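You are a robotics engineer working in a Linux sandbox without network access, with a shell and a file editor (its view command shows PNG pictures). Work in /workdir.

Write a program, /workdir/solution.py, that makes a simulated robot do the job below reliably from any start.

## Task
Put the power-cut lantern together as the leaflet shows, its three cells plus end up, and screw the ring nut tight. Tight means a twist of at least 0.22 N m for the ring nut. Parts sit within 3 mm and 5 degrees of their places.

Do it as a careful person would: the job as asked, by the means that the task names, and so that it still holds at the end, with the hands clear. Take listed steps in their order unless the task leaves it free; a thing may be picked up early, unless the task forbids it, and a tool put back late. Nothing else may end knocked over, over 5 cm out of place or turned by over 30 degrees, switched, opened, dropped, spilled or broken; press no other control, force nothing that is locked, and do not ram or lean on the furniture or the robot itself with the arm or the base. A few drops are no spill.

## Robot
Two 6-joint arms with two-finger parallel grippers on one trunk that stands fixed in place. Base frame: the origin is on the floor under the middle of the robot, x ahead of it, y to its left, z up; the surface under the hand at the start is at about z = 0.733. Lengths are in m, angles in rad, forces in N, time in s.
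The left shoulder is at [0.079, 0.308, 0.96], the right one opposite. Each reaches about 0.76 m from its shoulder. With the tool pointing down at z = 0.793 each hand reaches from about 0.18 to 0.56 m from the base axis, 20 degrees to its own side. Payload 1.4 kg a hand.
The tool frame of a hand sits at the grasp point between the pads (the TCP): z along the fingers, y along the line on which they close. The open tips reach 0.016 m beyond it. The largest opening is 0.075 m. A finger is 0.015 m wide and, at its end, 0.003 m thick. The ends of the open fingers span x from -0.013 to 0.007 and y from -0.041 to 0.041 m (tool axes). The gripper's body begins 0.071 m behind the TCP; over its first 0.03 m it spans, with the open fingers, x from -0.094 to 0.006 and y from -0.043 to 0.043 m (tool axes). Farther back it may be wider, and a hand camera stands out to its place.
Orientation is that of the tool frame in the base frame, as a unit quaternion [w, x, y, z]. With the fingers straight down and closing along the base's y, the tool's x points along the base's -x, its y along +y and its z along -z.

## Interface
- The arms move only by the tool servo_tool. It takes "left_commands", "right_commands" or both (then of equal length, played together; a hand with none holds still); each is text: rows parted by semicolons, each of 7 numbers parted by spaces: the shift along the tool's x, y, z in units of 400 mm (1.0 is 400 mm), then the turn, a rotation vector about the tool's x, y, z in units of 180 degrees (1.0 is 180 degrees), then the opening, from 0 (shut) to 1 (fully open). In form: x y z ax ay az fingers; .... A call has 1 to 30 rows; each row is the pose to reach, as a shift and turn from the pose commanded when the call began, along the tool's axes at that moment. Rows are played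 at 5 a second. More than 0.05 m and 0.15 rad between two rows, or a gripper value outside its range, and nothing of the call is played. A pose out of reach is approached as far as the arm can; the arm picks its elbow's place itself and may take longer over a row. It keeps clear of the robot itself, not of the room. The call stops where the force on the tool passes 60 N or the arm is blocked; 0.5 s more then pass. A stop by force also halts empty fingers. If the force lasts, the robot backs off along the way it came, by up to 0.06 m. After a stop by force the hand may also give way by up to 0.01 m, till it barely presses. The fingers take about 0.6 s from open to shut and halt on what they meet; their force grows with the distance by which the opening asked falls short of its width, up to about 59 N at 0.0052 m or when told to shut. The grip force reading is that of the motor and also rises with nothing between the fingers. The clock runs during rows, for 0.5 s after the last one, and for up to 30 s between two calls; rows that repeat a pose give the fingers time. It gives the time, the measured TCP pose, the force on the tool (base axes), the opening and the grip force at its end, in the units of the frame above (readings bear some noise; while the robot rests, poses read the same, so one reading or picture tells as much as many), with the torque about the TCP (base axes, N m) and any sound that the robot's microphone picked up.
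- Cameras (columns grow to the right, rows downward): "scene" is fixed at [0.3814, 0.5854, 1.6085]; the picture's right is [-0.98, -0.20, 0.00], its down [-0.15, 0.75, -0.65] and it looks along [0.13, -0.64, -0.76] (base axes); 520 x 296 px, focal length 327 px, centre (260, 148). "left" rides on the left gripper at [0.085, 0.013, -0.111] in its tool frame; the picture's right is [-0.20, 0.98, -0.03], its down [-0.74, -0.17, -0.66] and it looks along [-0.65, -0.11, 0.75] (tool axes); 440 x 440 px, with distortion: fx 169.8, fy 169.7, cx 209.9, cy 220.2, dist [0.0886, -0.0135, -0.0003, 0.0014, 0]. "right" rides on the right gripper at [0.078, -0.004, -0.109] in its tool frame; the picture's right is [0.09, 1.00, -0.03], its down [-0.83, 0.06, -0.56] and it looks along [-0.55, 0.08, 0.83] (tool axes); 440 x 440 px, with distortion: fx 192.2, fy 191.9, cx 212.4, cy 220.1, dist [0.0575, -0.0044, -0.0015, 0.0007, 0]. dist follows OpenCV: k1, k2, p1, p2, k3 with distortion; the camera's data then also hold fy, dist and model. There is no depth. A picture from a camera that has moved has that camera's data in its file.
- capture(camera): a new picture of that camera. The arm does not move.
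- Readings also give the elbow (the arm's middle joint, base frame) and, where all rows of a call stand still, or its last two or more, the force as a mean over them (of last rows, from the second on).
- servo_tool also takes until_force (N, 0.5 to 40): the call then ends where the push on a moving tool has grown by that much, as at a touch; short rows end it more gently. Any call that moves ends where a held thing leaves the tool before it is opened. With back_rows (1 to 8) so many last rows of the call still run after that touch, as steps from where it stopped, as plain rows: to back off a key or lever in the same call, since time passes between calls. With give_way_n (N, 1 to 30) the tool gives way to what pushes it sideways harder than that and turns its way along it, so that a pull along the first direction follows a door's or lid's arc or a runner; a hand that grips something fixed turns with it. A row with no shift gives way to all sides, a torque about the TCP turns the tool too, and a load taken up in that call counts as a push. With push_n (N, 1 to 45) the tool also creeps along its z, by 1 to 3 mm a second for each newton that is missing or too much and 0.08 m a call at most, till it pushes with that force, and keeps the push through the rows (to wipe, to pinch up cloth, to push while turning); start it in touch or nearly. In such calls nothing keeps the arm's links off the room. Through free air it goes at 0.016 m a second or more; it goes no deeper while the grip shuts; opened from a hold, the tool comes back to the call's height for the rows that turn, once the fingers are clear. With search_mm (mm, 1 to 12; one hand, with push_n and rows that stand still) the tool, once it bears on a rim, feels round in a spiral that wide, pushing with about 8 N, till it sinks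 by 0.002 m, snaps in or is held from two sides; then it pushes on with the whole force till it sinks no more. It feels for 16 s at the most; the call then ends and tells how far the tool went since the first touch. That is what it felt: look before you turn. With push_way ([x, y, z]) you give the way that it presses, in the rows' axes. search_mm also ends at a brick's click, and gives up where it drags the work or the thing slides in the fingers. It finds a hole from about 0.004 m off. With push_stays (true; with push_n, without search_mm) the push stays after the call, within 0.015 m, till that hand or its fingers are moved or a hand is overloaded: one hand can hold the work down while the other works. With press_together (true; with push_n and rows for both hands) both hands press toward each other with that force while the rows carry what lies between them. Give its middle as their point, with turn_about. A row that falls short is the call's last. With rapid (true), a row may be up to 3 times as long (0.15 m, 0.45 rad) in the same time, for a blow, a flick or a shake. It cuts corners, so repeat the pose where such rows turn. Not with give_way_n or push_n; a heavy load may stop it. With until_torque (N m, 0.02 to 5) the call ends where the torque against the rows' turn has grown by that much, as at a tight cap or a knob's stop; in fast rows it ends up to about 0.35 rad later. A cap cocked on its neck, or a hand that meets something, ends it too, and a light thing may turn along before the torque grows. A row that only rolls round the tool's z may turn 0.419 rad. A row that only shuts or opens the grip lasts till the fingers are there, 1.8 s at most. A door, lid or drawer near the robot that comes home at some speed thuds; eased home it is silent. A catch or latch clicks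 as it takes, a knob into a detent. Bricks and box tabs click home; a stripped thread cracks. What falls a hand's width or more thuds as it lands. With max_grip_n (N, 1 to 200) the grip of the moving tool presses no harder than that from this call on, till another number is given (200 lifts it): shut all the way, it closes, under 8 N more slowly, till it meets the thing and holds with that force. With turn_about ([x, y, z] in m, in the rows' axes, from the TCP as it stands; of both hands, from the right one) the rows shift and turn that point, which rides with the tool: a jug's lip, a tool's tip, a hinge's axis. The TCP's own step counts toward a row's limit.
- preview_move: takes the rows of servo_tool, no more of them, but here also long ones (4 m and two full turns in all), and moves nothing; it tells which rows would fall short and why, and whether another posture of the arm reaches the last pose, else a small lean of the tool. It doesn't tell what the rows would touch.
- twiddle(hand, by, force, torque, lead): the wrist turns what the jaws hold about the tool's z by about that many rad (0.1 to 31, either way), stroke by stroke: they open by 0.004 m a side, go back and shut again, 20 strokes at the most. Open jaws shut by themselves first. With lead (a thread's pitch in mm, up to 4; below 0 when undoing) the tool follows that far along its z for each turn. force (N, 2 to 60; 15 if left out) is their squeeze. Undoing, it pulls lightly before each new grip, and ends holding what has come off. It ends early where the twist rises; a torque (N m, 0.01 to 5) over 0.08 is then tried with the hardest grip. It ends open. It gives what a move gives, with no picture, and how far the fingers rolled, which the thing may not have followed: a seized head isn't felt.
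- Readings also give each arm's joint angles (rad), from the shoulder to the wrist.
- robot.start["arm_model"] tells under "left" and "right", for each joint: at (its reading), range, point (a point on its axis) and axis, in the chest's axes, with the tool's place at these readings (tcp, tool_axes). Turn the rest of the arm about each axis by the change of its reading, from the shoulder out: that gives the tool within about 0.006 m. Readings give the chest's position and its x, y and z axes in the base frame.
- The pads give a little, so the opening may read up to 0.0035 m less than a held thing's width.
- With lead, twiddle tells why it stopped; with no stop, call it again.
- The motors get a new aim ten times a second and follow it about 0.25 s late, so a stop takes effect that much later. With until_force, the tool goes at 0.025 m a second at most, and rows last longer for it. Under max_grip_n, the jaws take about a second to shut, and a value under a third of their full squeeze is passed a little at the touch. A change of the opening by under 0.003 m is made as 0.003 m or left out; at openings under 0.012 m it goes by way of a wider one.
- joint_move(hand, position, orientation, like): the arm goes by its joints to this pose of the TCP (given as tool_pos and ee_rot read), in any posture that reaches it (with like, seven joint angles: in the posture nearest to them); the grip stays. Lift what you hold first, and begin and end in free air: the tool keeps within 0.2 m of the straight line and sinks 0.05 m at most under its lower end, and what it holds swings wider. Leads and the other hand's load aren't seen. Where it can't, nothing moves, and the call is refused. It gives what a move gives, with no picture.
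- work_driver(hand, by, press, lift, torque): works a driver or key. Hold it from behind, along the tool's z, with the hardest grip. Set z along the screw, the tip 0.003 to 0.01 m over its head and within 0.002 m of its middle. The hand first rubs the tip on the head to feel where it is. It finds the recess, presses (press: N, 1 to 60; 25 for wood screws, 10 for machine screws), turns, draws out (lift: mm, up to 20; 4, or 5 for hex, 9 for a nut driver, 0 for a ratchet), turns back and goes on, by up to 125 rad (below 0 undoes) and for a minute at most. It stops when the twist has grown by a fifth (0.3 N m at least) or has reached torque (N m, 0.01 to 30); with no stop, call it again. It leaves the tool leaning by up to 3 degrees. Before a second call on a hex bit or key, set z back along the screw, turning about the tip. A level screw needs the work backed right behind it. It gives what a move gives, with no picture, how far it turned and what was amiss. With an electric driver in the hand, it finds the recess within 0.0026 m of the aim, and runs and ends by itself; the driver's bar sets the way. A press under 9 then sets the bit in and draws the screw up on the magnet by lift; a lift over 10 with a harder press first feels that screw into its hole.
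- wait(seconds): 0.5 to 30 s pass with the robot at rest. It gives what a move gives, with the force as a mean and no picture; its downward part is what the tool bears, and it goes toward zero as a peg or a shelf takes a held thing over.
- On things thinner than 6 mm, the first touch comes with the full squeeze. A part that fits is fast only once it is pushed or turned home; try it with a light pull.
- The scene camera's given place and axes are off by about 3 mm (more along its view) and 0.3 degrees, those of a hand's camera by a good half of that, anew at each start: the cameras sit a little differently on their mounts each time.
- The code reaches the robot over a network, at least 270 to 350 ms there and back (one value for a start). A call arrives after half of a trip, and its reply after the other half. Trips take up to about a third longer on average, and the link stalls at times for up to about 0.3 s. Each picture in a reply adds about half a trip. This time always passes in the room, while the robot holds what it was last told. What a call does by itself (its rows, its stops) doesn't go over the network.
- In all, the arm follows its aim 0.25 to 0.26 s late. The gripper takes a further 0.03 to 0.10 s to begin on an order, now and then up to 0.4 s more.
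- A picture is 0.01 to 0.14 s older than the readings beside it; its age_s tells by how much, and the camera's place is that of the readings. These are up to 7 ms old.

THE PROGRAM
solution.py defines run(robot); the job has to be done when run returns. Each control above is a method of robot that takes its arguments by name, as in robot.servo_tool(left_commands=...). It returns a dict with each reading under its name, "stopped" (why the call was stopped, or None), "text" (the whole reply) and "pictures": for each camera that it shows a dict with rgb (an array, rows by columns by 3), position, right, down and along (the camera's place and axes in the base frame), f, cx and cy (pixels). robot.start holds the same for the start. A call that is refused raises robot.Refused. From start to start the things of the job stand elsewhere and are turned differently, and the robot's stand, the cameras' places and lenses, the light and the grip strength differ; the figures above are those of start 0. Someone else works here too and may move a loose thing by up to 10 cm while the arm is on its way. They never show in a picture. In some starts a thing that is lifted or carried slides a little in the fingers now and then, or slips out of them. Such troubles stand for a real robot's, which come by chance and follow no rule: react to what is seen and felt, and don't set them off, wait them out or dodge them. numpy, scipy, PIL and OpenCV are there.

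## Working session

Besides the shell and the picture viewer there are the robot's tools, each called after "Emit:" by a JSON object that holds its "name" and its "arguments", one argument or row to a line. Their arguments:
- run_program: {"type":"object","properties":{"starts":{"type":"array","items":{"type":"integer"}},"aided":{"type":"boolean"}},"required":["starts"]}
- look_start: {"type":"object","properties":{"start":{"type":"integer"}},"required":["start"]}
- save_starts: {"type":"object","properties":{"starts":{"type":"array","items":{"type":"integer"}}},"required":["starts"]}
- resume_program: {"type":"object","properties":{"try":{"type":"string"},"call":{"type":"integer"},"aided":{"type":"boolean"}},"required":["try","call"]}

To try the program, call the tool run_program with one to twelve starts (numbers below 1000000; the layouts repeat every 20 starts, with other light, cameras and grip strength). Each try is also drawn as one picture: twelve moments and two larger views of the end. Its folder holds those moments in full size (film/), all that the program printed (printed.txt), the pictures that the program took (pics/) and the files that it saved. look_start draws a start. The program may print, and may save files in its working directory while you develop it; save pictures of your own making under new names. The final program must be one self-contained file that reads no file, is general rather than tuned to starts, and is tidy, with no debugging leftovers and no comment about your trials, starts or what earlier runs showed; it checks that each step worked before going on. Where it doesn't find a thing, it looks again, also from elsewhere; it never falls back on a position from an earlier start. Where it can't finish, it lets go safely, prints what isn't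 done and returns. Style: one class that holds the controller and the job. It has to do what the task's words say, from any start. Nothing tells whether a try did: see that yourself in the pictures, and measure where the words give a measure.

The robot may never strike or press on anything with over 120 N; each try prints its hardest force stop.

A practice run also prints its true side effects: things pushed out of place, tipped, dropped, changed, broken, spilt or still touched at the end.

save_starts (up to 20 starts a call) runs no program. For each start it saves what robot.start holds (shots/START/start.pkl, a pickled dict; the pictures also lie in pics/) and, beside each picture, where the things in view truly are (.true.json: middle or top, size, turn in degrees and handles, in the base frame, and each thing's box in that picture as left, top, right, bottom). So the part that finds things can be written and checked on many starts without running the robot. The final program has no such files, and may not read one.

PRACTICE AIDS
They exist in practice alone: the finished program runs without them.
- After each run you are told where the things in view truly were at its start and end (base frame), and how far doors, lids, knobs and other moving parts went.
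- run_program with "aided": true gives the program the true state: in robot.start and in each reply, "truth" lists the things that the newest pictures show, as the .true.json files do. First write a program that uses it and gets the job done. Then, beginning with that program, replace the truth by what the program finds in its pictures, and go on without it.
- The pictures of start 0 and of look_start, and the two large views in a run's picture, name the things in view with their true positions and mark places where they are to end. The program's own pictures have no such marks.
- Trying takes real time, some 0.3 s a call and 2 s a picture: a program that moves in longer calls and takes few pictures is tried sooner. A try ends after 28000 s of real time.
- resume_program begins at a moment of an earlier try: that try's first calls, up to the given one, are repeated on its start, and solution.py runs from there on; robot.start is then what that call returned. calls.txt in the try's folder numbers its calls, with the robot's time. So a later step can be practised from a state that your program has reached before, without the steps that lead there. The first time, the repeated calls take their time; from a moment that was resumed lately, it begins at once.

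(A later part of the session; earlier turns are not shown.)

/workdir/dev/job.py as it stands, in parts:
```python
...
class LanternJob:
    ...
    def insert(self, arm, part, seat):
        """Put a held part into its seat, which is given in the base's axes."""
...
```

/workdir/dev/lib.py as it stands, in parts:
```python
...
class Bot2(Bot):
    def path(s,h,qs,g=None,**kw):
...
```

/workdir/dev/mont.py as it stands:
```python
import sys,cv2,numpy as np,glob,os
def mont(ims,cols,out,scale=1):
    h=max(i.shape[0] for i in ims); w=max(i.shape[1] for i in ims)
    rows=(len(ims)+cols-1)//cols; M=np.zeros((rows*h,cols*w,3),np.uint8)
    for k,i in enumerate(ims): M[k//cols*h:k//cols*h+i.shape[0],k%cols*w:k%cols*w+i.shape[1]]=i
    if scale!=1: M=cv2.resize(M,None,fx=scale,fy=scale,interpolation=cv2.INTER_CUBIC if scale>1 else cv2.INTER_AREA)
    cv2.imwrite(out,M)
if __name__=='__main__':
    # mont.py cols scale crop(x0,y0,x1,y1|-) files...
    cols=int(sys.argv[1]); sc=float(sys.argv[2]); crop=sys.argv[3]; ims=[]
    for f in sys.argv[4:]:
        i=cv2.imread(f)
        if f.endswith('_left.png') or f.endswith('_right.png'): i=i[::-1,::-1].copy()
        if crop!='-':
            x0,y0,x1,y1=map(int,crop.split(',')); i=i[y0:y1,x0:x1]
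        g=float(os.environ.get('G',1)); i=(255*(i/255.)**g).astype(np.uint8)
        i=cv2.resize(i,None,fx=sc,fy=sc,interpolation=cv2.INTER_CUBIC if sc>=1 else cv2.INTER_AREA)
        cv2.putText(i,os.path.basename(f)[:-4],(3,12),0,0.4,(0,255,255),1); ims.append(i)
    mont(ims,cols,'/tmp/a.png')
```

```bash
cd /workdir && sed -n 1,143p solution.py; sed -n 1405,1831p solution.py
```

```text
"""Put the power-cut lantern together: cells, housing, light tower, globe, hood and ring nut.

Every part is a turned shape whose outline is fitted to the edges in the pictures. One Kalman
filter holds the parts' poses together with the errors of the arms and cameras, so the hands are
steered by what they see. Lengths are in metres and angles in radians, unless noted otherwise.
"""
from contextlib import suppress
from types import SimpleNamespace as Record

import cv2
import numpy as np
from numpy.linalg import norm
from scipy.linalg import block_diag
from scipy.ndimage import distance_transform_edt, map_coordinates
from scipy.spatial import ConvexHull
from scipy.spatial.transform import Rotation

MM = 0.001
DEG = np.pi / 180
X, Y, Z = np.eye(3)
ORIGIN = np.zeros(3)
MM_DEG = np.array([MM, MM, MM, DEG, DEG, DEG])
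TABLE_HEIGHT = 0.733
TRUNK_FRONT, TRUNK_TOP = 0.168, 0.925
ROBOT_SIDES = np.array([[0, 0.5], [0, -0.5]])
# Where no bare table is seen farther than FREE_BORDER from the parts, other things may stand up to FREE_HEIGHT.
FREE_BORDER, FREE_HEIGHT = 0.13, 0.29
CHART_STEP = 0.02
CHART = np.stack(np.mgrid[0:46, -40:41, 0:1], -1)[:, :, 0] * CHART_STEP

# The arm. Its joints are: swing, shoulder, elbow, wrist pitch, wrist yaw and roll.
ARM_ROOT = np.array([0.06, 0.3, 0.9602])
SHOULDER, UPPER_ARM, WRIST = 0.02, 0.264, 0.074
FOREARM, FOREARM_BEND = np.hypot(0.245, 0.06), np.arctan2(0.06, 0.245)
WRIST_TO_TCP = np.array([0.044, 0.0, 0.1663])
TOOL_AHEAD = np.array([-Z, Y, X]).T
TOOL_DOWN = np.array([-X, Y, -Z]).T
JOINT_LOW = np.array([-1.7, -1.0, 0.48, -1.46, -1.42, -1.98])
JOINT_HIGH = np.array([1.7, 1.95, 2.85, 1.46, 1.42, 1.98])
# With its elbow straighter than this, the arm follows small steps badly.
STEADY_ELBOW = 0.9
# A motor rests LAG behind its command, and DRAG more for each metre of the hand's leverage; it sinks by SAG,
# and yields by GIVE to each N m. Its link follows with some PLAY, and droops by up to FLEX as the leverage
# grows past FLEX_LEVER.
JOINT_LAG = np.array([7.5, 1.0, 10.8, 18.5, 17.5, 14.2]) / 1000
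JOINT_DRAG = np.array([0, 66, 26, 52, 52, 0]) / 1000
JOINT_SAG = np.array([0.0, 3.2, 4.2, 1.2, 0.0, 0.0]) / 1000
JOINT_PLAY = np.array([3.2, 1.5, 0.6, 0.9, 1.9, 0.6]) / 1000
JOINT_GIVE = 1 / np.array([80, 80, 80, 10, 10, 10])
JOINT_FLEX = np.array([0.0, 15.0, 3.0, 4.5, 1.3, 0.0]) / 1000
FLEX_LEVER = np.array([1.0, 1.0, 1.0, 0.015, 0.015, 1.0])
# Where the hand's weight acts, and the load in N that adds as much friction as the arm's own weight.
HAND_MIDDLE, ARM_WEIGHT = np.array([-0.03, 0.0, -0.1]), 20
ARM_GAP = 0.06
FULL_OPENING = 0.075
# Half a finger's thickness along the tool's z, in mm, and a ball that takes in both fingers.
FINGER_SLICES = [(14.5, 1.5), (11, 1.8), (7, 2.1), (2.5, 2.5), (-3, 3), (-9, 3.5), (-17, 5), (-28, 7), (-45, 11)]
FINGER_BALL = np.array([-25, 0, -35, 68]) * MM
PAD, FINGERTIP = np.array([[0.5, 0, 9.5], [0.5, 0, 16]]) * MM

# Profiles of the parts in mm: "radius height colour" for each corner, from the foot outward
# and up. The colour is that of the face that begins there; a capital marks a visible edge.
# g: green, k: black, m: metal, r: red, y: yellow, w: white, c: clear.
PROFILES = {
    "plate": "0 0 g, 53.4 0 g, 55.7 2.7 g, 55.7 13.9 g, 54.8 15.3 g, 53.5 15.7 g, 49.4 15.7 G,"
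             "49.2 24.2 G, 47.7 24.3 G, 46.4 15.7 G, 0 15.7 g",
    "rod": "2.9 15.7 m, 2.9 182.3 m, 1.8 183.6 m, 0 183.6 m",
    "cup": "19.1 15.7 K, 19 33.2 k, 17.8 33.5 K, 16.7 15.9 G, 7.8 15.9 M, 0 15.9 m",
    "cell": "0 0 m, 16.2 0 R, 16.3 42.1 Y, 16.3 57.6 M, 15.4 58.6 m, 0 58.6 m",
    "housing": "0 60 g, 51 60 g, 51 0 g, 53.4 0 g, 52.7 61.6 g, 51.8 64.1 g, 48.8 65.6 g, 31.2 65.7 G,"
               "31.3 70.5 G, 29.4 70.8 G, 28.6 65.7 g, 19.5 65.7 G, 18.4 77.6 G, 4 77.6 K, 3.6 60 k",
    "tower": "3.3 0 W, 13 0 w, 13 2.8 W, 9.4 4.6 w, 9.5 49.7 W, 3.5 49.7 K, 3.3 0 k",
    "globe": "23.4 2 c, 23.4 68 c, 25.3 68 c, 25.3 0 C, 27.8 0 C, 27.8 68 C",
    "hood": "3.4 0 g, 22.8 0 g, 23.5 6.1 g, 46 6.2 g, 45.9 7.9 g, 17.9 16 G, 17.8 26.8 G, 3.6 26.8 k, 3.4 0 k",
    "nut": "0 0 k, 2.8 0 K, 12.6 0 k, 14.1 1.7 k, 14.1 13 k, 12.6 15.5 k, 0 15.5 k",
    "ring": "10.6 -1.6 m, 11.7 -1.1 m, 12.2 0 m, 11.7 1.1 m, 10.6 1.6 m, 9.5 1.1 m, 9 0 m, 9.5 -1.1 m,"
            "10.6 -1.6 m",
}
CUP_PLACES = 27.6 * MM * np.array([[np.cos(a), np.sin(a), 0] for a in np.array([90, 210, 330]) * DEG])
RING_HEIGHT = 25.8 * MM
# What each colour looks like, and by how much it varies: log brightness, red/green and green/blue.
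TINTS = {
    "g": (4.1, -0.45, 0.3, 0.6, 0.22, 0.25),
    "k": (3.5, -0.05, 0.05, 0.75, 0.3, 0.2),
    "m": (4.7, 0.0, 0.0, 0.8, 0.2, 0.25),
    "r": (4.1, 0.87, 0.15, 0.55, 0.45, 0.8),
    "y": (4.5, 0.23, 0.65, 0.55, 0.17, 0.42),
    "w": (4.65, 0.02, 0.03, 0.6, 0.16, 0.24),
    "c": (4.6, 0.05, 0.1, 0.6, 0.2, 0.25),
}
ANY_TINT = (4.0, 0.0, 0.0, 9.0, 9.0, 9.0)
TABLE_TINT_SPREAD = (0.65, 0.12, 0.17)
# What the arms look like, and which share of a difference from that is put down to the camera and the light.
ARM_TINT, CAST_SHARE = (3.5, -0.01, -0.07), (0.5, 0.95, 0.8)

# The room that a part takes up, as rings in mm: inner and outer radius, foot and top.
RINGS = {
    "base": [(0, 56, 0, 17), (0, 49.5, 17, 34), (0, 3, 34, 184)],
    "cell": [(0, 16.3, 0, 60)],
    "housing": [(0, 53.5, 0, 66), (28.5, 31.3, 66, 70.5), (0, 18.7, 66, 78)],
    "tower": [(0, 13, 0, 4), (0, 9.5, 4, 50)],
    "globe": [(0, 28, 0, 68)],
    "hood": [(0, 46, 0, 9), (0, 36, 9, 13), (0, 25, 13, 15.5), (0, 18, 15.5, 27)],
    "nut": [(0, 14.2, 0, 16), (0, 12, 16, 38)],
}
# The parts in the leaflet's order, with the weight in N and the rest in mm: height of the middle, and radius
# on which it lies on its side; width of the grip, of the open fingers around it, and the floor above which
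# they stay; its foot's height in the lantern, from how far above that it comes down, and how far above it
# has a narrow gate to pass.
PARTS = {
    "base": Record(weight=4.3, middle=20, side=0, width=6, gape=36, floor=151, seat=0, rise=35, gates=()),
    "cell": Record(weight=1.0, middle=30, side=16.3, width=32.5, gape=55, floor=37, seat=16, rise=80, gates=(17.5,)),
    "housing": Record(weight=0.8, middle=35, side=53.5, width=37, gape=49, floor=66, seat=16, rise=190, gates=(108, 9)),
    "tower": Record(weight=0.2, middle=25, side=11.5, width=19, gape=41, floor=25, seat=94, rise=115, gates=(90,)),
    "globe": Record(weight=0.3, middle=34, side=28, width=55.5, gape=75, floor=40, seat=82, rise=125, gates=(5,)),
    "hood": Record(weight=0.7, middle=12, side=0, width=36, gape=58, floor=15, seat=144, rise=65, gates=(40,)),
    "nut": Record(weight=0.2, middle=8, side=14.1, width=28, gape=50, floor=-1, seat=175, rise=36, gates=(8.5,)),
}
# The parts whose spin about their own axis can be seen, with the spins to try, in degrees.
SPINS = {"base": range(0, 360, 12), "nut": range(0, 180, 45)}
SEARCH_ORDER = ("housing", "base", "hood", "cell", "nut", "tower", "globe")
# A thing is sought anew after LOST pictures that trace its outline less than LEAST_TRACE, or a plain one with NO_TRACE.
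LOST, LEAST_TRACE, NO_TRACE = 2, 0.28, 0.1
# How far, in mm and degrees, a thing creeps between two looks, and how far it may jump or be knocked now and then.
HELD_CREEP, HELD_JUMP, HELD_KNOCK = [0.5, 0.3, 0.5, 0.4, 0.7, 0.4], [3, 0.3, 3, 0.3, 2, 0.3], [4, 0.3, 4, 0.5, 8, 0.5]
LOOSE_CREEP, LOOSE_JUMP = [1, 1, 0, 0, 0, 1], [5, 5, 0, 0, 0, 8]
# How far, in mm and degrees, a fitted part may be off its seat, and the height under which it counts as down.
SEAT_DOUBT, SEAT_GAP = [0.7, 0.7, 0.3, 0.5, 0.5, 5], 2.8 * MM
GRASP_ANGLES = np.arange(-180, 180, 5) * DEG
STAGE_COST, EASY_COST, HOPELESS = 4.0, 3.0, 40.0
WORK_SPOT, UPRIGHT_REACH = np.array([0.46, 0, 0]), (0.3, 0.465)
GRIP_FORCE, DRAG_FORCE, DRAG_LENGTH = 30, 5, 0.08
MOST_PRESS, MOST_YIELD = 34, 0.34
# The twist on the nut, over that of its free running, at which it counts as tight at once or in the long run (N m).
TIGHT, FIRM = 0.39, 0.28
THREAD_LEAD = 1 * MM / (2 * np.pi)
MOST_TURNS, MOST_STEPS, MOST_RETRIES = 8, 60, 6

# Where the left hand waits and looks about (the right one opposite): x, y, z, yaw and tilt in degrees.
LOOKOUTS = [(0.30, 0.36, 1.03, -25, 20), (0.42, 0.20, 1.0, -10, 25), (0.46, 0.34, 1.0, -65, 30),
            (0.33, 0.22, 1.0, 20, 10)]


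            if norm(miss * [1, 1, 0.6]) < within:
                break
            self.slide(arm, tool, 0.008)

    def grips(self, arm, part):
        """Whether the fingers stand as far apart as this part is wide."""
        return -4.5 < self.width(arm) / MM - PARTS[part.kind].width < 4

    def pick(self, arm, part, grasp):
        """Grip a part and lift it."""
        def tool():
            return pose(place_of(part.pose), lean(axes, part.pose[:3, 2])) @ grasp

        axes, arm.opening = axes_of(part.pose), self.gape(part.kind)
        back = self.way_back(tool())
        self.approach(arm, pose(back) @ tool())
        self.check(arm.camera, part)
        self.settle(arm, pose(back) @ tool(), 7 * MM)
        self.slide(arm, pose(back / 4) @ tool())
        self.check(arm.camera, part)
        self.settle(arm, tool(), 1.5 * MM)
        self.set_fingers(arm, 0, GRIP_FORCE)
        if not self.grips(arm, part):
            part.misses = LOST
            raise RuntimeError(f"the grip on the {part.kind} reads {self.width(arm) / MM:.0f} mm")
        aside = carry(inverse(arm.hand.pose) @ tool(), PAD)[1] * arm.hand.pose[:3, 1]
        self.attach(part, arm.hand, pose(-aside) @ part.pose, [1, 0.7, 1, 1, 1, 1])
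        self.hoist(arm, part)

    def hoist(self, arm, part):
        """Raise a held part clear of the table or of the lantern, bearing as much weight as that takes.

        The move ends on its way down, since an arm that rests far below a rising command counts as blocked.
        """
        facts, place = PARTS[part.kind], place_of(inverse(self.base.pose) @ part.pose)
        if part is not self.base and norm(place[:2]) < 0.04:
            short = max((facts.seat + facts.rise) * MM - place[2], 0)
        else:
            short = max(0.04 + facts.side * MM * norm(part.pose[:2, 2]) - place_of(part.pose - self.table.pose)[2], 0)
        weight = sum(PARTS[thing.kind].weight for thing in self.riders(part))
        tool = pose(short * Z) @ arm.hand.pose
        for _ in range(5):
            heights = np.r_[(short + 0.01) * self.eased(abs(short) / 0.015 + 1) - short, 0.01 * (1 - self.eased(0))]
            path = self.solve(arm, pose(np.outer(heights, Z)) @ tool)[0]
            self.follow(arm, path, lift=weight)
            short = place_of(self.hand_at(arm, path[-1].clip(JOINT_LOW, JOINT_HIGH)) - arm.hand.pose)[2]
            if -15 * MM < short < 8 * MM:
                break
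            weight += np.clip(short / np.sum(self.bearing(arm, arm.angles) ** 2 / JOINT_GIVE), -0.9 * weight, 4)
        if short > 0.025:
            raise RuntimeError(f"the {part.kind} can't be lifted")
        self.check(arm.camera, part)

    def watch(self, worker, point, postures):
        """Bring the other hand to where its camera sees the work from the side."""
        arm = self.other(worker)
        x, y, up, yaw, tilt = self.random.uniform([0.25, -0.55, 0.12, -2, 0.3], [0.75, 0.55, 0.36, 2, 1.3], (4000, 5)).T
        tools = pose(np.c_[x, y, self.table.pose[2, 3] + up], aim(yaw, tilt))
        angles, slack = self.solve(arm, tools)
        eyes = tools @ arm.camera.local
        sights = place_of(eyes) - point
        blind = unit((place_of(worker.camera.pose) - point) * [1, 1, 0])
        merits = norm(np.cross(unit(sights), blind), axis=1) ** 2 / np.maximum(norm(sights, axis=1), 0.22)
        merits *= (slack > 0.1) * np.exp(-0.1 * norm(angles - self.lookout(arm, 0), axis=1) ** 2)
        marks = np.vstack([point + 0.03 * np.eye(3), point - 0.03 * np.eye(3), carry(self.base.pose, 2 * CUP_PLACES)])
        seen = carry(inverse(eyes), marks)
        merits *= (norm(seen[..., :2], axis=2) < seen[..., 2]).all(1)
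        some = np.argsort(-merits)[:min(400, np.count_nonzero(merits))]
        merits[some] *= self.crowding(arm, angles[some], postures) > 0.03
        for number in some:
            balls = np.vstack([np.c_[self.body_balls(each, posture, self.width(each))]
                               for each, posture in ((worker, worker.angles), (arm, angles[number]))])
            eye = place_of(eyes[number])
            merits[number] *= (1 - self.screened(marks - eye, balls - np.r_[eye, -6 * MM]).mean()) ** 2
        if len(some) and merits[some].max() > 0:
            self.travel(arm, angles[some[merits[some].argmax()]])

    def over(self, part, goal, height):
        """The pose of the tool that holds a part in line with a goal, so high above it."""
        return pose(place_of(goal) + height * Z, lean(axes_of(part.pose), goal[:3, 2])) @ inverse(part.local)

    def bring(self, arm, part, goal, seated):
        """Carry a part over a goal."""
        if not arm.lift:
            self.hoist(arm, part)
        cost, tool = self.landing(part, goal, seated)
        if np.isinf(cost):
            raise RuntimeError(f"the {part.kind} can't be put down as it is held")
        self.approach(arm, pose(self.rise(part.kind, seated) * Z) @ tool)
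        self.weigh(arm)

    def release(self, arm, opening):
        """Open the fingers and back away."""
        self.set_fingers(arm, opening)
        self.slide(arm, pose(self.way_back(arm.hand.pose)) @ arm.hand.pose, lift=0)

    def put_down(self, arm, part, goal):
        """Set a held part on the table."""
        self.bring(arm, part, goal, False)
        self.check(arm.camera, part)
        self.slide(arm, self.over(part, goal, 8 * MM))
        self.check(arm.camera, part)
        self.slide(arm, self.over(part, goal, -5 * MM), 0.003)
        self.follow(arm, np.tile(arm.angles, (2, 1)), lift=0)
        where = self.over(part, pose(place_of(part.pose - goal) * [1, 1, 0]) @ goal, 0) @ part.local
        self.attach(part, self.table, where, self.rest_doubt(where))
        self.release(arm, self.gape(part.kind))
        self.check(arm.camera, part)

    def height(self, part, seat):
        """How high a part is above a seat that is given in the base's axes."""
        return place_of(inverse(self.base.pose @ seat) @ part.pose)[2]

    def offset(self, part, seat):
        """How far a part is out of line with a seat."""
        return norm(place_of(self.base.pose @ seat - part.pose)[:2])

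    def tie(self, part, seat):
        """Learn that a held part is in line with its seat, and so may have drawn the base along."""
        self.doubt = self.loosened(self.base, LOOSE_CREEP)
        middle = self.middle(part)
        slopes = self.slopes(part, middle) - self.slopes(self.base, middle)
        self.learn(slopes[:2], (place_of(self.base.pose @ seat) - middle)[:2], 1 * MM)

    def feel(self, arm, tool, depth, sway):
        """Go down from a pose, in a zigzag.

        A part that lands on a rim slides off the way that the arm yields; a positive sway begins on the other side.
< truncated lines 272-295 >
....base.pose @ seat, gate + 4.5 * MM), 1.2 * MM + abs(sway) / 2)
            self.feel(arm, self.over(part, self.base.pose @ seat, gate), min(15 * MM, gate + 7 * MM), sway)
            if self.height(part, seat) < max(gate - 9 * MM, gate / 2):
                return self.tie(part, seat)
        raise RuntimeError(f"the {part.kind} doesn't go in")

    def insert(self, arm, part, seat):
        """Put a held part into its seat, which is given in the base's axes."""
        gates, watcher = np.array(PARTS[part.kind].gates) * MM, self.other(arm)
        self.bring(arm, part, self.base.pose @ seat, True)
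        self.check(arm.camera, part, self.base)
        tool = self.over(part, self.base.pose @ seat, 0)
        postures = self.solve(arm, pose([ORIGIN, self.way_back(tool)]) @ tool)[0]
        self.watch(arm, carry(self.base.pose @ seat, gates[0] * Z), postures)
        self.check(watcher.camera, self.base)
        for gate, restless in zip(gates, [[self.base], []]):
            self.thread(arm, part, seat, gate, restless)
        if self.height(part, seat) > 1 * MM:
            self.lower(arm, part, seat, -6 * MM)
        for sway in np.array([2, 3, 0]) * MM:
            if self.height(part, seat) > SEAT_GAP / 2 or self.offset(part, seat) > SEAT_GAP:
                self.look(watcher.camera, self.base)
                self.check(arm.camera, part)
            if self.offset(part, seat) > 2 * SEAT_GAP:
                break
            if (height := self.height(part, seat)) < SEAT_GAP:
                return self.leave(arm, part, seat)
            self.feel(arm, self.over(part, self.base.pose @ seat, height), height + 12 * MM, sway)
        raise RuntimeError(f"the {part.kind} isn't down in its place")

    def leave(self, arm, part, seat):
        """Let go of a part in its seat, and see from two sides that it sits there."""
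        self.tie(part, seat)
        self.attach(part, self.base, self.over(part, self.base.pose @ seat, 0) @ part.local, SEAT_DOUBT)
        self.release(arm, self.gape(part.kind, True))
        if self.trace([self.look(self.other(arm).camera, self.base), self.look(arm.camera)], part) < LEAST_TRACE:
            self.forget(part)
            raise RuntimeError(f"the {part.kind} isn't seen in its place")

    def pulls(self, part):
        """Ways to draw a part nearer, with the shut fingertips on its top or over its far edge; the best come first."""
        start, side = self.middle(part) * [1, 1, 0] + self.table.pose[2, 3] * Z, PARTS[part.kind].side
        _, radius, _, top = RINGS[part.kind][-1]
        top, overs = (top, [radius + 7, -1, -8]) if part.pose[2, 2] > 0.5 else (2 * side, [side + 22, side + 8])
        tilts, rolls, overs = grid(np.arange(30, 80, 5) * DEG, np.arange(-90, 91, 15) * DEG, overs)
        for veer in spin(Z, np.array([0, 30, -30]) * DEG):
            for arm in sorted(self.arms, key=lambda arm: norm(arm.origin - start)):
                way = veer @ unit((arm.origin - start) * [1, 1, 0])
                tools = pose(start + ((top + 4) * Z - np.outer(overs, way)) * MM,
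                             aim(np.arctan2(-way[1], -way[0]), tilts) @ spin(Z, rolls)) @ pose(-FINGERTIP)
                costs = sum(self.hardship(arm, pose(shift) @ tools, 0, self.others(part), leeway=1)
                            for shift in np.linspace(ORIGIN, DRAG_LENGTH * way, 3)) + 10 * tilts - overs
                if np.isfinite(costs.min()):
                    yield arm, way, tools[costs.argmin()]

    def drag(self, part):
        """Draw a part that is out of reach nearer; one that can roll is swept along instead of pressed on."""
        def touch(shift):
            return pose(self.middle(part) - start + shift) @ tool

        if not (pull := next(self.pulls(part), None)):
            raise RuntimeError(f"the {part.kind} is out of reach")
        (arm, way, tool), start = pull, self.middle(part)
        press, sink = (DRAG_FORCE, ORIGIN) if part.pose[2, 2] > 0.5 else (0, 1.6 * PARTS[part.kind].side * MM * Z)
        self.set_fingers(arm, 0, GRIP_FORCE)
        self.approach(arm, touch(self.way_back(tool)))
        self.check(arm.camera, part)
        self.settle(arm, touch(4 * MM * Z), 3 * MM)
        self.slide(arm, touch(-sink), 0.003, lift=-press)
        self.slide(arm, touch(DRAG_LENGTH * way - sink), 0.004)
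        self.slide(arm, pose(0.05 * Z) @ arm.hand.pose, lift=0)
        self.forget(part)
        self.survey()
        if (self.middle(part) - start) @ way < 5 * MM:
            raise RuntimeError(f"the {part.kind} doesn't come nearer")

    # ---------------------------------------------------------------- screwing

    def on_nut(self, yaws, tilt):
        """Poses of the tool that grip the nut on the rod."""
        return pose(carry(self.base.pose, self.nut_level * Z), spin(Z, yaws)) @ self.grasps("nut", tilt)

    def most_press(self, arm, angles):
        """The hardest press at which no joint yields too far."""
        return np.minimum(MOST_YIELD / np.abs(self.bearing(arm, angles)).max(-1, keepdims=True), MOST_PRESS)

    def best_stroke(self):
        """The arm, tilt and first and last yaw of a long and nearly upright clockwise stroke."""
        yaws, strokes = np.arange(200, -200, -5) * DEG, []
        for arm in self.arms:
            for tilt in np.arange(0, 65, 5) * DEG:
                angles, slack = self.solve(arm, self.on_nut(yaws, tilt))
                centres, radii = self.body_balls(arm, angles, self.gape("nut"))
                free = (slack > 0.05) & np.isfinite(self.tightness(self.clearance((), centres), radii))
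                free &= (np.abs(yaws - angles[:, 0]) < np.pi) & (angles[:, 2] > STEADY_ELBOW - 0.05)
                pressed = angles - self.most_press(arm, angles) * self.bearing(arm, angles)
                free &= ((pressed > JOINT_LOW) & (pressed < JOINT_HIGH)).all(1)
                for first, last in np.flatnonzero(np.diff(np.r_[0, free, 0])).reshape(-1, 2) - [0, 1]:
                    strokes.append(Record(merit=np.log(yaws[first] - yaws[last] + 0.01) - tilt,
                                          arm=arm, tilt=tilt, first=yaws[first], last=yaws[last]))
        if not strokes:
            raise RuntimeError("no hand can turn the nut where it is")
        return max(strokes, key=lambda stroke: stroke.merit)

    def circle(self, stroke, begin, end, **options):
        """Lead the hand around the rod from one yaw to another."""
        yaws = begin + (end - begin) * self.eased(abs(end - begin) / 0.13)
        self.follow(stroke.arm, self.solve(stroke.arm, self.on_nut(yaws, stroke.tilt))[0], **options)

    def growth(self, count):
        """By how much the last twists on the nut exceed that of its free running."""
        return np.array(self.twists[-count:]) - np.median(self.twists[:24]) if self.twists else np.zeros(1)

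    def wind(self, nut, stroke):
        """Turn the gripped nut by one stroke, or till it is tight, and give the yaw reached.

        The hand presses the lantern to the table, the harder the more the twist grows, so that it can't
        turn along. If it still does, for long and against a firm twist, the nut is tight as well.
        """
        arm, yaw = stroke.arm, stroke.first
        while yaw > stroke.last + DEG and not self.tight:
            grown = max(self.growth(3).max() - 0.05, 0)
            step = (yaw - stroke.last) / np.ceil((yaw - stroke.last) / ((41 if grown < 0.04 else 10) * DEG))
            press = min(3 + 2 * len(self.twists), 14) + 100 * grown
            self.circle(stroke, yaw, yaw - step, lift=-min(press, *self.most_press(arm, arm.angles)))
            nut.local, yaw = nut.local @ pose(-step * THREAD_LEAD * Z, spin(Z, -step)), yaw - step
            self.twists.append(self.reply[arm.name + "_moment"][2])
            self.tight = self.growth(1)[0] > TIGHT or np.median(self.growth(19)) > FIRM
        self.circle(stroke, yaw, yaw, lift=0)
        self.doubt = self.loosened(nut, [0, 0, 0.3, 0, 0, 10])
        return yaw

    def screw(self, nut):
        """Screw the nut down the rod till it is tight."""
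        stroke = self.best_stroke()
        arm, yaw = stroke.arm, (stroke.first + stroke.last) / 2
        tool = self.on_nut(yaw, stroke.tilt + 0.3)
        arm.opening = self.gape("nut")
        self.approach(arm, pose(0.7 * self.way_back(tool)) @ tool)
        self.check(arm.camera, self.base)
        self.slide(arm, self.on_nut(yaw, stroke.tilt), 0.008)
        for _ in range(int(MOST_TURNS * 2 * np.pi / (stroke.first - stroke.last + 0.1))):
            self.circle(stroke, yaw, stroke.first)
            self.check(arm.camera, self.base)
            self.settle(arm, self.on_nut(stroke.first, stroke.tilt), 2 * MM)
            self.set_fingers(arm, 0)
            if self.grips(arm, nut):
                yaw = self.wind(nut, stroke)
            else:
                # The hood's knob below the nut is wider than it, the ring above is thinner.
                self.nut_level += 2 * MM * np.sign(self.width(arm) - PARTS["nut"].width * MM)
                yaw = stroke.first
            self.set_fingers(arm, self.gape("nut"))
            if self.tight:
                self.circle(stroke, yaw, (stroke.first + stroke.last) / 2)
                return self.slide(arm, pose(0.7 * self.way_back(tool)) @ tool)
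        raise RuntimeError("the nut doesn't get tight")

    # ---------------------------------------------------------------- the job

    def loose(self):
        """The parts that are still to be fitted, in the leaflet's order."""
        return [part for part in self.parts[1:] if part.parent is not self.base]

    def next_leg(self, due):
        """The best leg toward the lantern for one of these like parts; the hardest seat is filled first."""
        seats = self.base.pose @ self.seats(due[0].kind)
        costs = [self.holds(due[0].kind, seat, True, self.riders(self.base))[0].min() for seat in seats]
        for seat in seats[np.argsort(costs)[::-1]]:
            leg = min((self.route(part, [seat], True) for part in due), key=lambda leg: leg.cost)
            if leg.cost < HOPELESS:
                break
        return leg

    def clearing(self, part):
        """A leg that takes away something that stands in the way of gripping a part, if there is such a thing."""
        def free(things):
            return np.isfinite(self.holds(part.kind, part.pose, False, things)[0].min())

        movable = [other for other in self.loose() + [self.base] * (part.kind != "nut") if other is not part]
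        rest, gone = self.others(part), []
        for other in sorted(movable, key=lambda other: norm(place_of(other.pose - part.pose)) + (other is self.base)):
            if not free(rest):
                rest, gone = [thing for thing in rest if thing not in self.riders(other)], [other] + gone
        for other in gone if free(rest) else []:
            goals = [goal for goal in self.rests(other) if norm(place_of(goal - other.pose)) > 0.1
                     and free(rest + self.laden(Record(kind=other.kind, pose=goal)))]
            if goals and np.isfinite((leg := self.route(other, goals, False)).cost):
                return leg
        return None

    def plan(self):
        """The next leg of the job; None if the part that is due has to be dragged nearer first.

        Before each part, till the hood covers the rod, the base may be carried to a better place.
        A held part with which steps keep going wrong is put down and gripped anew.
        """
        loose = self.loose()
        due = [part for part in loose if part.kind == loose[0].kind]
        for part in filter(self.holder, self.things):
            if part in due and self.retries < 2:
                return self.next_leg([part])
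            return part is self.base and self.better_site(loose) or self.route(part, self.rests(part), False)
        if self.sited > len(loose) > 1 and (leg := self.better_site(loose)):
            return leg
        self.sited = len(loose)
        if (leg := self.next_leg(due)).cost < HOPELESS:
            return leg
        return self.clearing(due[0]) or (self.better_site(loose) if len(loose) > 1 else None)

    def advance(self):
        """Do the next step of the job."""
        if self.spots is None:
            self.first_survey()
        elif self.missing() or any(thing.misses >= LOST for thing in self.things):
            self.survey()
        if not self.loose():
            self.screw(self.parts[-1])
        elif not (leg := self.plan()):
            self.drag(self.loose()[0])
        else:
            if not self.holder(leg.part):
                self.pick(leg.arm, leg.part, leg.grasp)
            if leg.seated:
                seat = min(self.seats(leg.part.kind), key=lambda seat: norm(self.base.pose @ seat - leg.goal))
                self.insert(leg.arm, leg.part, seat)
            else:
                self.put_down(leg.arm, leg.part, leg.goal)

    def recover(self, arm):
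        """After a mishap: find out what an arm still holds, and get its hand free."""
        load = self.load(arm)
        self.set_fingers(arm, 0 if load else min(self.width(arm) + 0.012, FULL_OPENING), GRIP_FORCE)
        if held := bool(load and self.grips(arm, load)):
            self.hoist(arm, load)
        elif load:
            for seat in self.seats(load.kind):
                if self.offset(load, seat) < 0.01:
                    return self.leave(arm, load, seat)
            self.forget(load)
        if arm.lift and not held or self.crowding(arm, arm.angles[None]) < 0.01:
            self.slide(arm, pose(self.way_back(arm.hand.pose)) @ arm.hand.pose, lift=arm.lift * held)

    def retire(self, arm):
        """Put down what an arm holds, and take it out of the way."""
        if load := self.load(arm):
            self.put_down(arm, load, self.route(load, self.rests(load), False).goal)
        self.park(arm)

    def with_each_arm(self, action):
        """Do something with one arm after the other, and once more where it goes wrong."""
        for arm in self.arms:
            for _ in range(2):
                with suppress(*self.mishaps):
                    action(arm)
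                    break

    def work(self):
        """Do the job, and print what isn't done if it can't be finished."""
        for _ in range(MOST_STEPS):
            try:
                self.advance()
                self.retries = 0
            except self.mishaps as mishap:
                print(f"A step went wrong: {mishap}.")
                self.retries += 1
                self.with_each_arm(self.recover)
            if self.tight or self.retries > MOST_RETRIES:
                break
        self.with_each_arm(self.retire)
        undone = [f"fitting the {part.kind}" for part in self.loose()] + ["tightening the nut"]
        print("The lantern is put together and its nut is tight." if self.tight else f"Not done: {', '.join(undone)}.")


def run(robot):
    LanternJob(robot).work()
```

```bash
cd /workdir && cat > dev/t40.py <<'E'
import sys,glob,json,cv2,numpy as np
sys.path.insert(0,'dev')
from mont import mont
run=sys.argv[1]; ims=[]
for d in sorted(glob.glob(f'runs/{run}_start*')):
    best=[]
    for f in sorted(glob.glob(d+'/pics/*_left.png')+glob.glob(d+'/pics/*_right.png')):
        i=cv2.imread(f); a=np.log(cv2.GaussianBlur(i,(3,3),0).astype(float)+6)
        rg=a[...,2]-a[...,1]; gb=a[...,1]-a[...,0]
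        red=((rg>0.62)&(a[...,2]>3.6)).astype(np.float32); green=((rg<-0.25)&(gb>0.08)).astype(np.float32)
        near=cv2.dilate(green,np.ones((25,25),np.uint8))
        s=cv2.boxFilter(red*near,-1,(90,90),normalize=False)
        y,x=np.unravel_index(s.argmax(),s.shape)
        best.append((f,s.max(),x,y))
    good=[b for b in best if b[1]>250]
    # last few good ones: take the one with the most red
    f,s,x,y=max(good[-4:],key=lambda b:b[1])
    i=cv2.copyMakeBorder(cv2.imread(f),80,80,80,80,cv2.BORDER_CONSTANT)[y:y+160,x:x+160][::-1,::-1]
    i=cv2.resize((255*(i/255.)**0.75).astype(np.uint8),None,fx=2,fy=2,interpolation=cv2.INTER_CUBIC)
    cv2.putText(i,d[-3:]+' '+f.split('/')[-1][:-4],(3,14),0,0.5,(0,255,255),1); ims.append(i)
mont(ims,4,'/tmp/a.png')
E
timeout 500 python3 dev/t40.py 037
```

```text
(no output)
```

View /tmp/a.png

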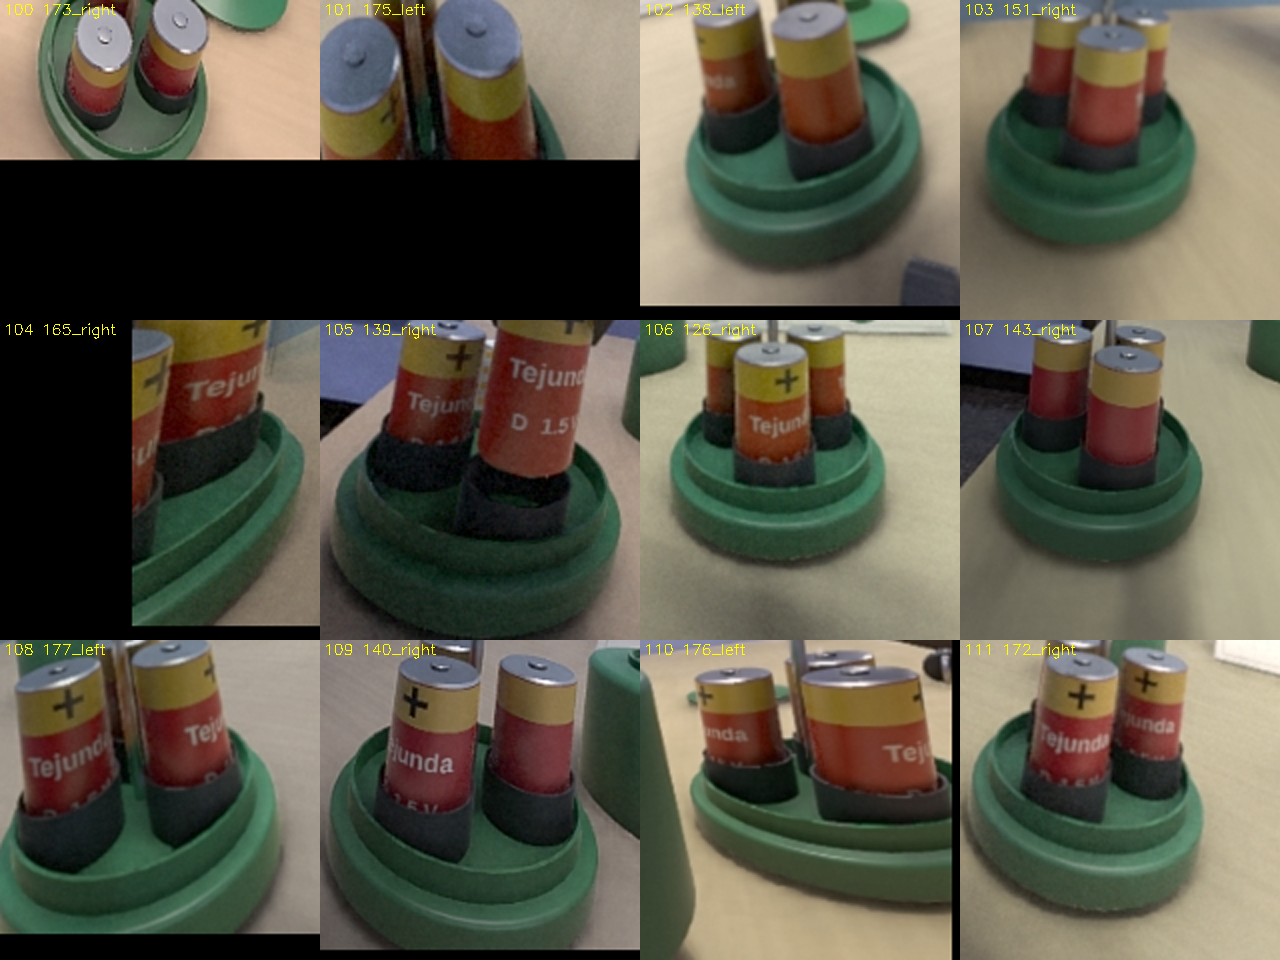

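```bash
cd /workdir && cat > dev/t41.py <<'E'
import sys,glob,json,cv2,numpy as np
sys.path.insert(0,'dev')
from mont import mont
ims=[]
for s,n in [(100,173),(101,175),(102,138),(104,165),(105,139),(108,177),(109,140),(110,176),(111,172)]:
    d=f'runs/037_start{s}'
    c=[]
    for f in sorted(glob.glob(d+'/pics/*_left.png')+glob.glob(d+'/pics/*_right.png')):
        k=int(f.split('/')[-1][:3])
        if not n-40<=k<=n+40: continue
        i=cv2.imread(f); a=np.log(cv2.GaussianBlur(i,(3,3),0).astype(float)+6)
        c.append((k,f))
    # the pair of pictures taken on letting go: two captures in a row by different hands
    calls=[l.split()[-1] for l in open(d+'/calls.txt')]
    print(s,[f.split('/')[-1][:5] for k,f in c])
E
python3 dev/t41.py | cut -c1-420
```

```text
100 ['133_l', '142_r', '143_l', '149_r', '151_r', '164_l', '168_r', '171_l', '173_r', '177_r', '179_r', '186_r', '189_r', '191_l', '195_l', '196_r', '203_l', '204_r', '209_l', '210_r']
101 ['135_l', '137_r', '141_r', '142_l', '152_r', '153_l', '157_l', '159_l', '165_l', '167_l', '170_r', '174_r', '175_l', '182_r', '183_l', '188_r', '189_l', '193_l', '195_l', '202_l', '205_l', '207_r', '209_r', '210_l']
102 ['099_l', '108_r', '109_l', '113_l', '115_l', '120_l', '122_l', '125_r', '128_r', '129_l', '137_r', '138_l', '142_l', '144_l', '148_l', '151_l', '153_r', '157_r', '158_l', '163_r', '164_l', '170_r', '172_l', '177_r', '178_l']
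104 ['129_r', '132_r', '135_l', '138_l', '139_r', '142_l', '143_r', '153_l', '154_r', '158_r', '160_r', '165_r', '167_r', '169_l', '173_l', '174_r', '181_l', '182_r', '189_l', '190_r', '197_l', '198_r', '201_r', '203_r']
105 ['100_l', '104_l', '106_r', '109_r', '110_l', '117_r', '118_l', '122_r', '124_r', '129_r', '132_r', '134_l', '138_l', '139_r', '148_l', '149_r', '152_l', '155_l', '160_l', '162_l', '165_r', '168_r', '169_l']
108 ['140_r', '141_l', '144_l', '146_l', '153_l', '156_l', '159_r', '162_r', '163_l', '168_r', '169_l', '176_r', '177_l', '181_l', '183_l', '188_l', '190_l', '193_r', '197_r', '198_l', '205_r', '206_l']
109 ['101_l', '102_r', '112_l', '113_r', '117_r', '119_r', '123_r', '126_r', '128_l', '131_l', '132_r', '139_l', '140_r', '144_r', '146_r', '150_r', '153_r', '155_l', '158_l', '159_r', '163_l', '164_r', '170_l', '171_r', '178_l', '179_r']
110 ['136_r', '137_l', '141_r', '143_r', '148_r', '151_r', '153_l', '156_l', '157_r', '164_l', '165_r', '168_l', '171_l', '176_l', '178_l', '181_r', '184_r', '185_l', '193_r', '194_l', '202_r', '203_l', '209_r', '210_l', '213_l', '216_l']
111 ['133_l', '134_r', '142_l', '143_r', '148_r', '150_r', '154_r', '156_r', '159_l', '162_l', '163_r', '171_l', '172_r', '177_l', '179_l', '186_l', '188_l', '191_r', '195_r', '196_l', '201_r', '202_l', '208_r', '209_l', '212_r']
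```

```bash
cd /workdir && R=runs/037_start; G=0.75 python3 dev/mont.py 5 0.72 20,0,420,360 ${R}100/pics/{164_left,168_right,171_left}.png ${R}101/pics/{188_right,189_left}.png ${R}102/pics/{137_right,138_left}.png ${R}104/pics/{153_left,154_right}.png ${R}105/pics/{148_left,149_right}.png ${R}108/pics/{176_right,177_left}.png ${R}109/pics/{139_left,140_right}.png ${R}110/pics/{164_left,165_right}.png ${R}111/pics/{171_left,172_right}.png
```

```text
(no output)
```

View /tmp/a.png

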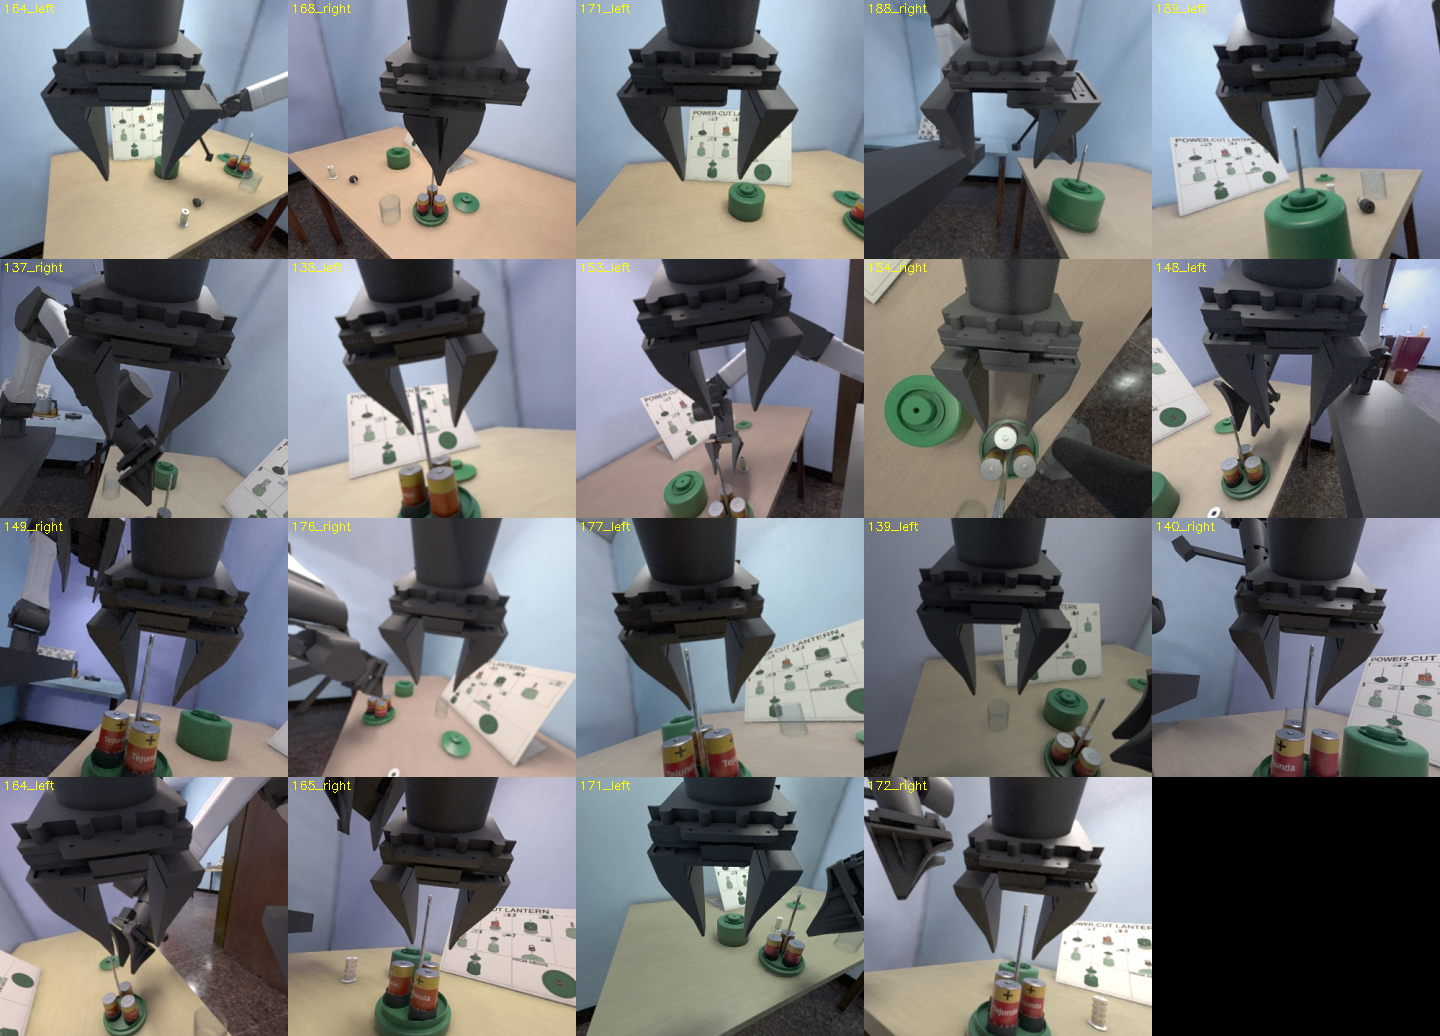

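```bash
cd /workdir && R=runs/037_start; ls ${R}100/pics/*scene.png ${R}108/pics/*scene.png | tr '\n' ' '; echo; ls ${R}108/pics/*.png | sed 's/.*\///; s/\(_.\).*/\1/' | tr '\n' ' '; sed -n 149,166p ${R}100/calls.txt | tr '\n' ';'
```

```text
runs/037_start100/pics/000_scene.png runs/037_start100/pics/004_scene.png runs/037_start100/pics/169_scene.png runs/037_start108/pics/000_scene.png runs/037_start108/pics/004_scene.png runs/037_start108/pics/067_scene.png runs/037_start108/pics/301_scene.png 
000_l 000_r 000_s 004_s 007_l 009_r 012_l 014_r 018_l 021_r 025_l 028_r 033_r 035_r 042_r 045_r 047_r 053_r 058_l 063_l 066_r 067_s 069_l 072_r 075_l 077_r 081_l 083_l 088_l 090_l 093_r 096_r 097_l 106_r 107_l 112_l 114_l 122_l 124_l 126_r 130_r 131_l 135_r 136_l 140_r 141_l 144_l 146_l 153_l 156_l 159_r 162_r 163_l 168_r 169_l 176_r 177_l 181_l 183_l 188_l 190_l 193_r 197_r 198_l 205_r 206_l 219_r 220_l 225_r 226_l 230_r 232_r 236_r 238_r 240_l 242_l 243_r 252_l 253_r 256_l 258_l 263_l 265_l 267_r 272_r 273_l 280_r 281_l 284_r 286_r 298_l 300_r 301_s 303_l 305_r 308_r 310_r 317_r 320_r 322_l 324_l 325_r 329_l 330_r 339_l 340_r 343_r 345_r 349_r 352_r 354_l 356_l 357_r 365_l 366_r 369_l 372_l 385_l 399_l 412_l 424_l 435_l 448_l 459_l 473_l 485_l 496_l 149 407.9 s capture;150 410.2 s servo_tool;151 411.8 s servo_tool;152 413.8 s servo_tool;153 415.4 s servo_tool;154 417.0 s servo_tool;155 420.6 s servo_tool;156 420.9 s capture;157 427.3 s servo_tool;158 427.6 s capture;159 434.8 s servo_tool;160 435.1 s capture;161 437.7 s servo_tool;162 439.9 s servo_tool;163 442.1 s servo_tool;164 442.3 s capture;165 443.0 s capture;166 444.9 s servo_tool;
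```

```bash
cd /workdir; R=runs/037_start; G=0.75 python3 dev/mont.py 4 0.8 - ${R}101/pics/{152_right,153_left}.png ${R}100/pics/{149_right,151_right,164_left,168_right}.png ${R}108/pics/{284_right,286_right,298_left,300_right,305_right,308_right}.png
```

```text
(no output)
```

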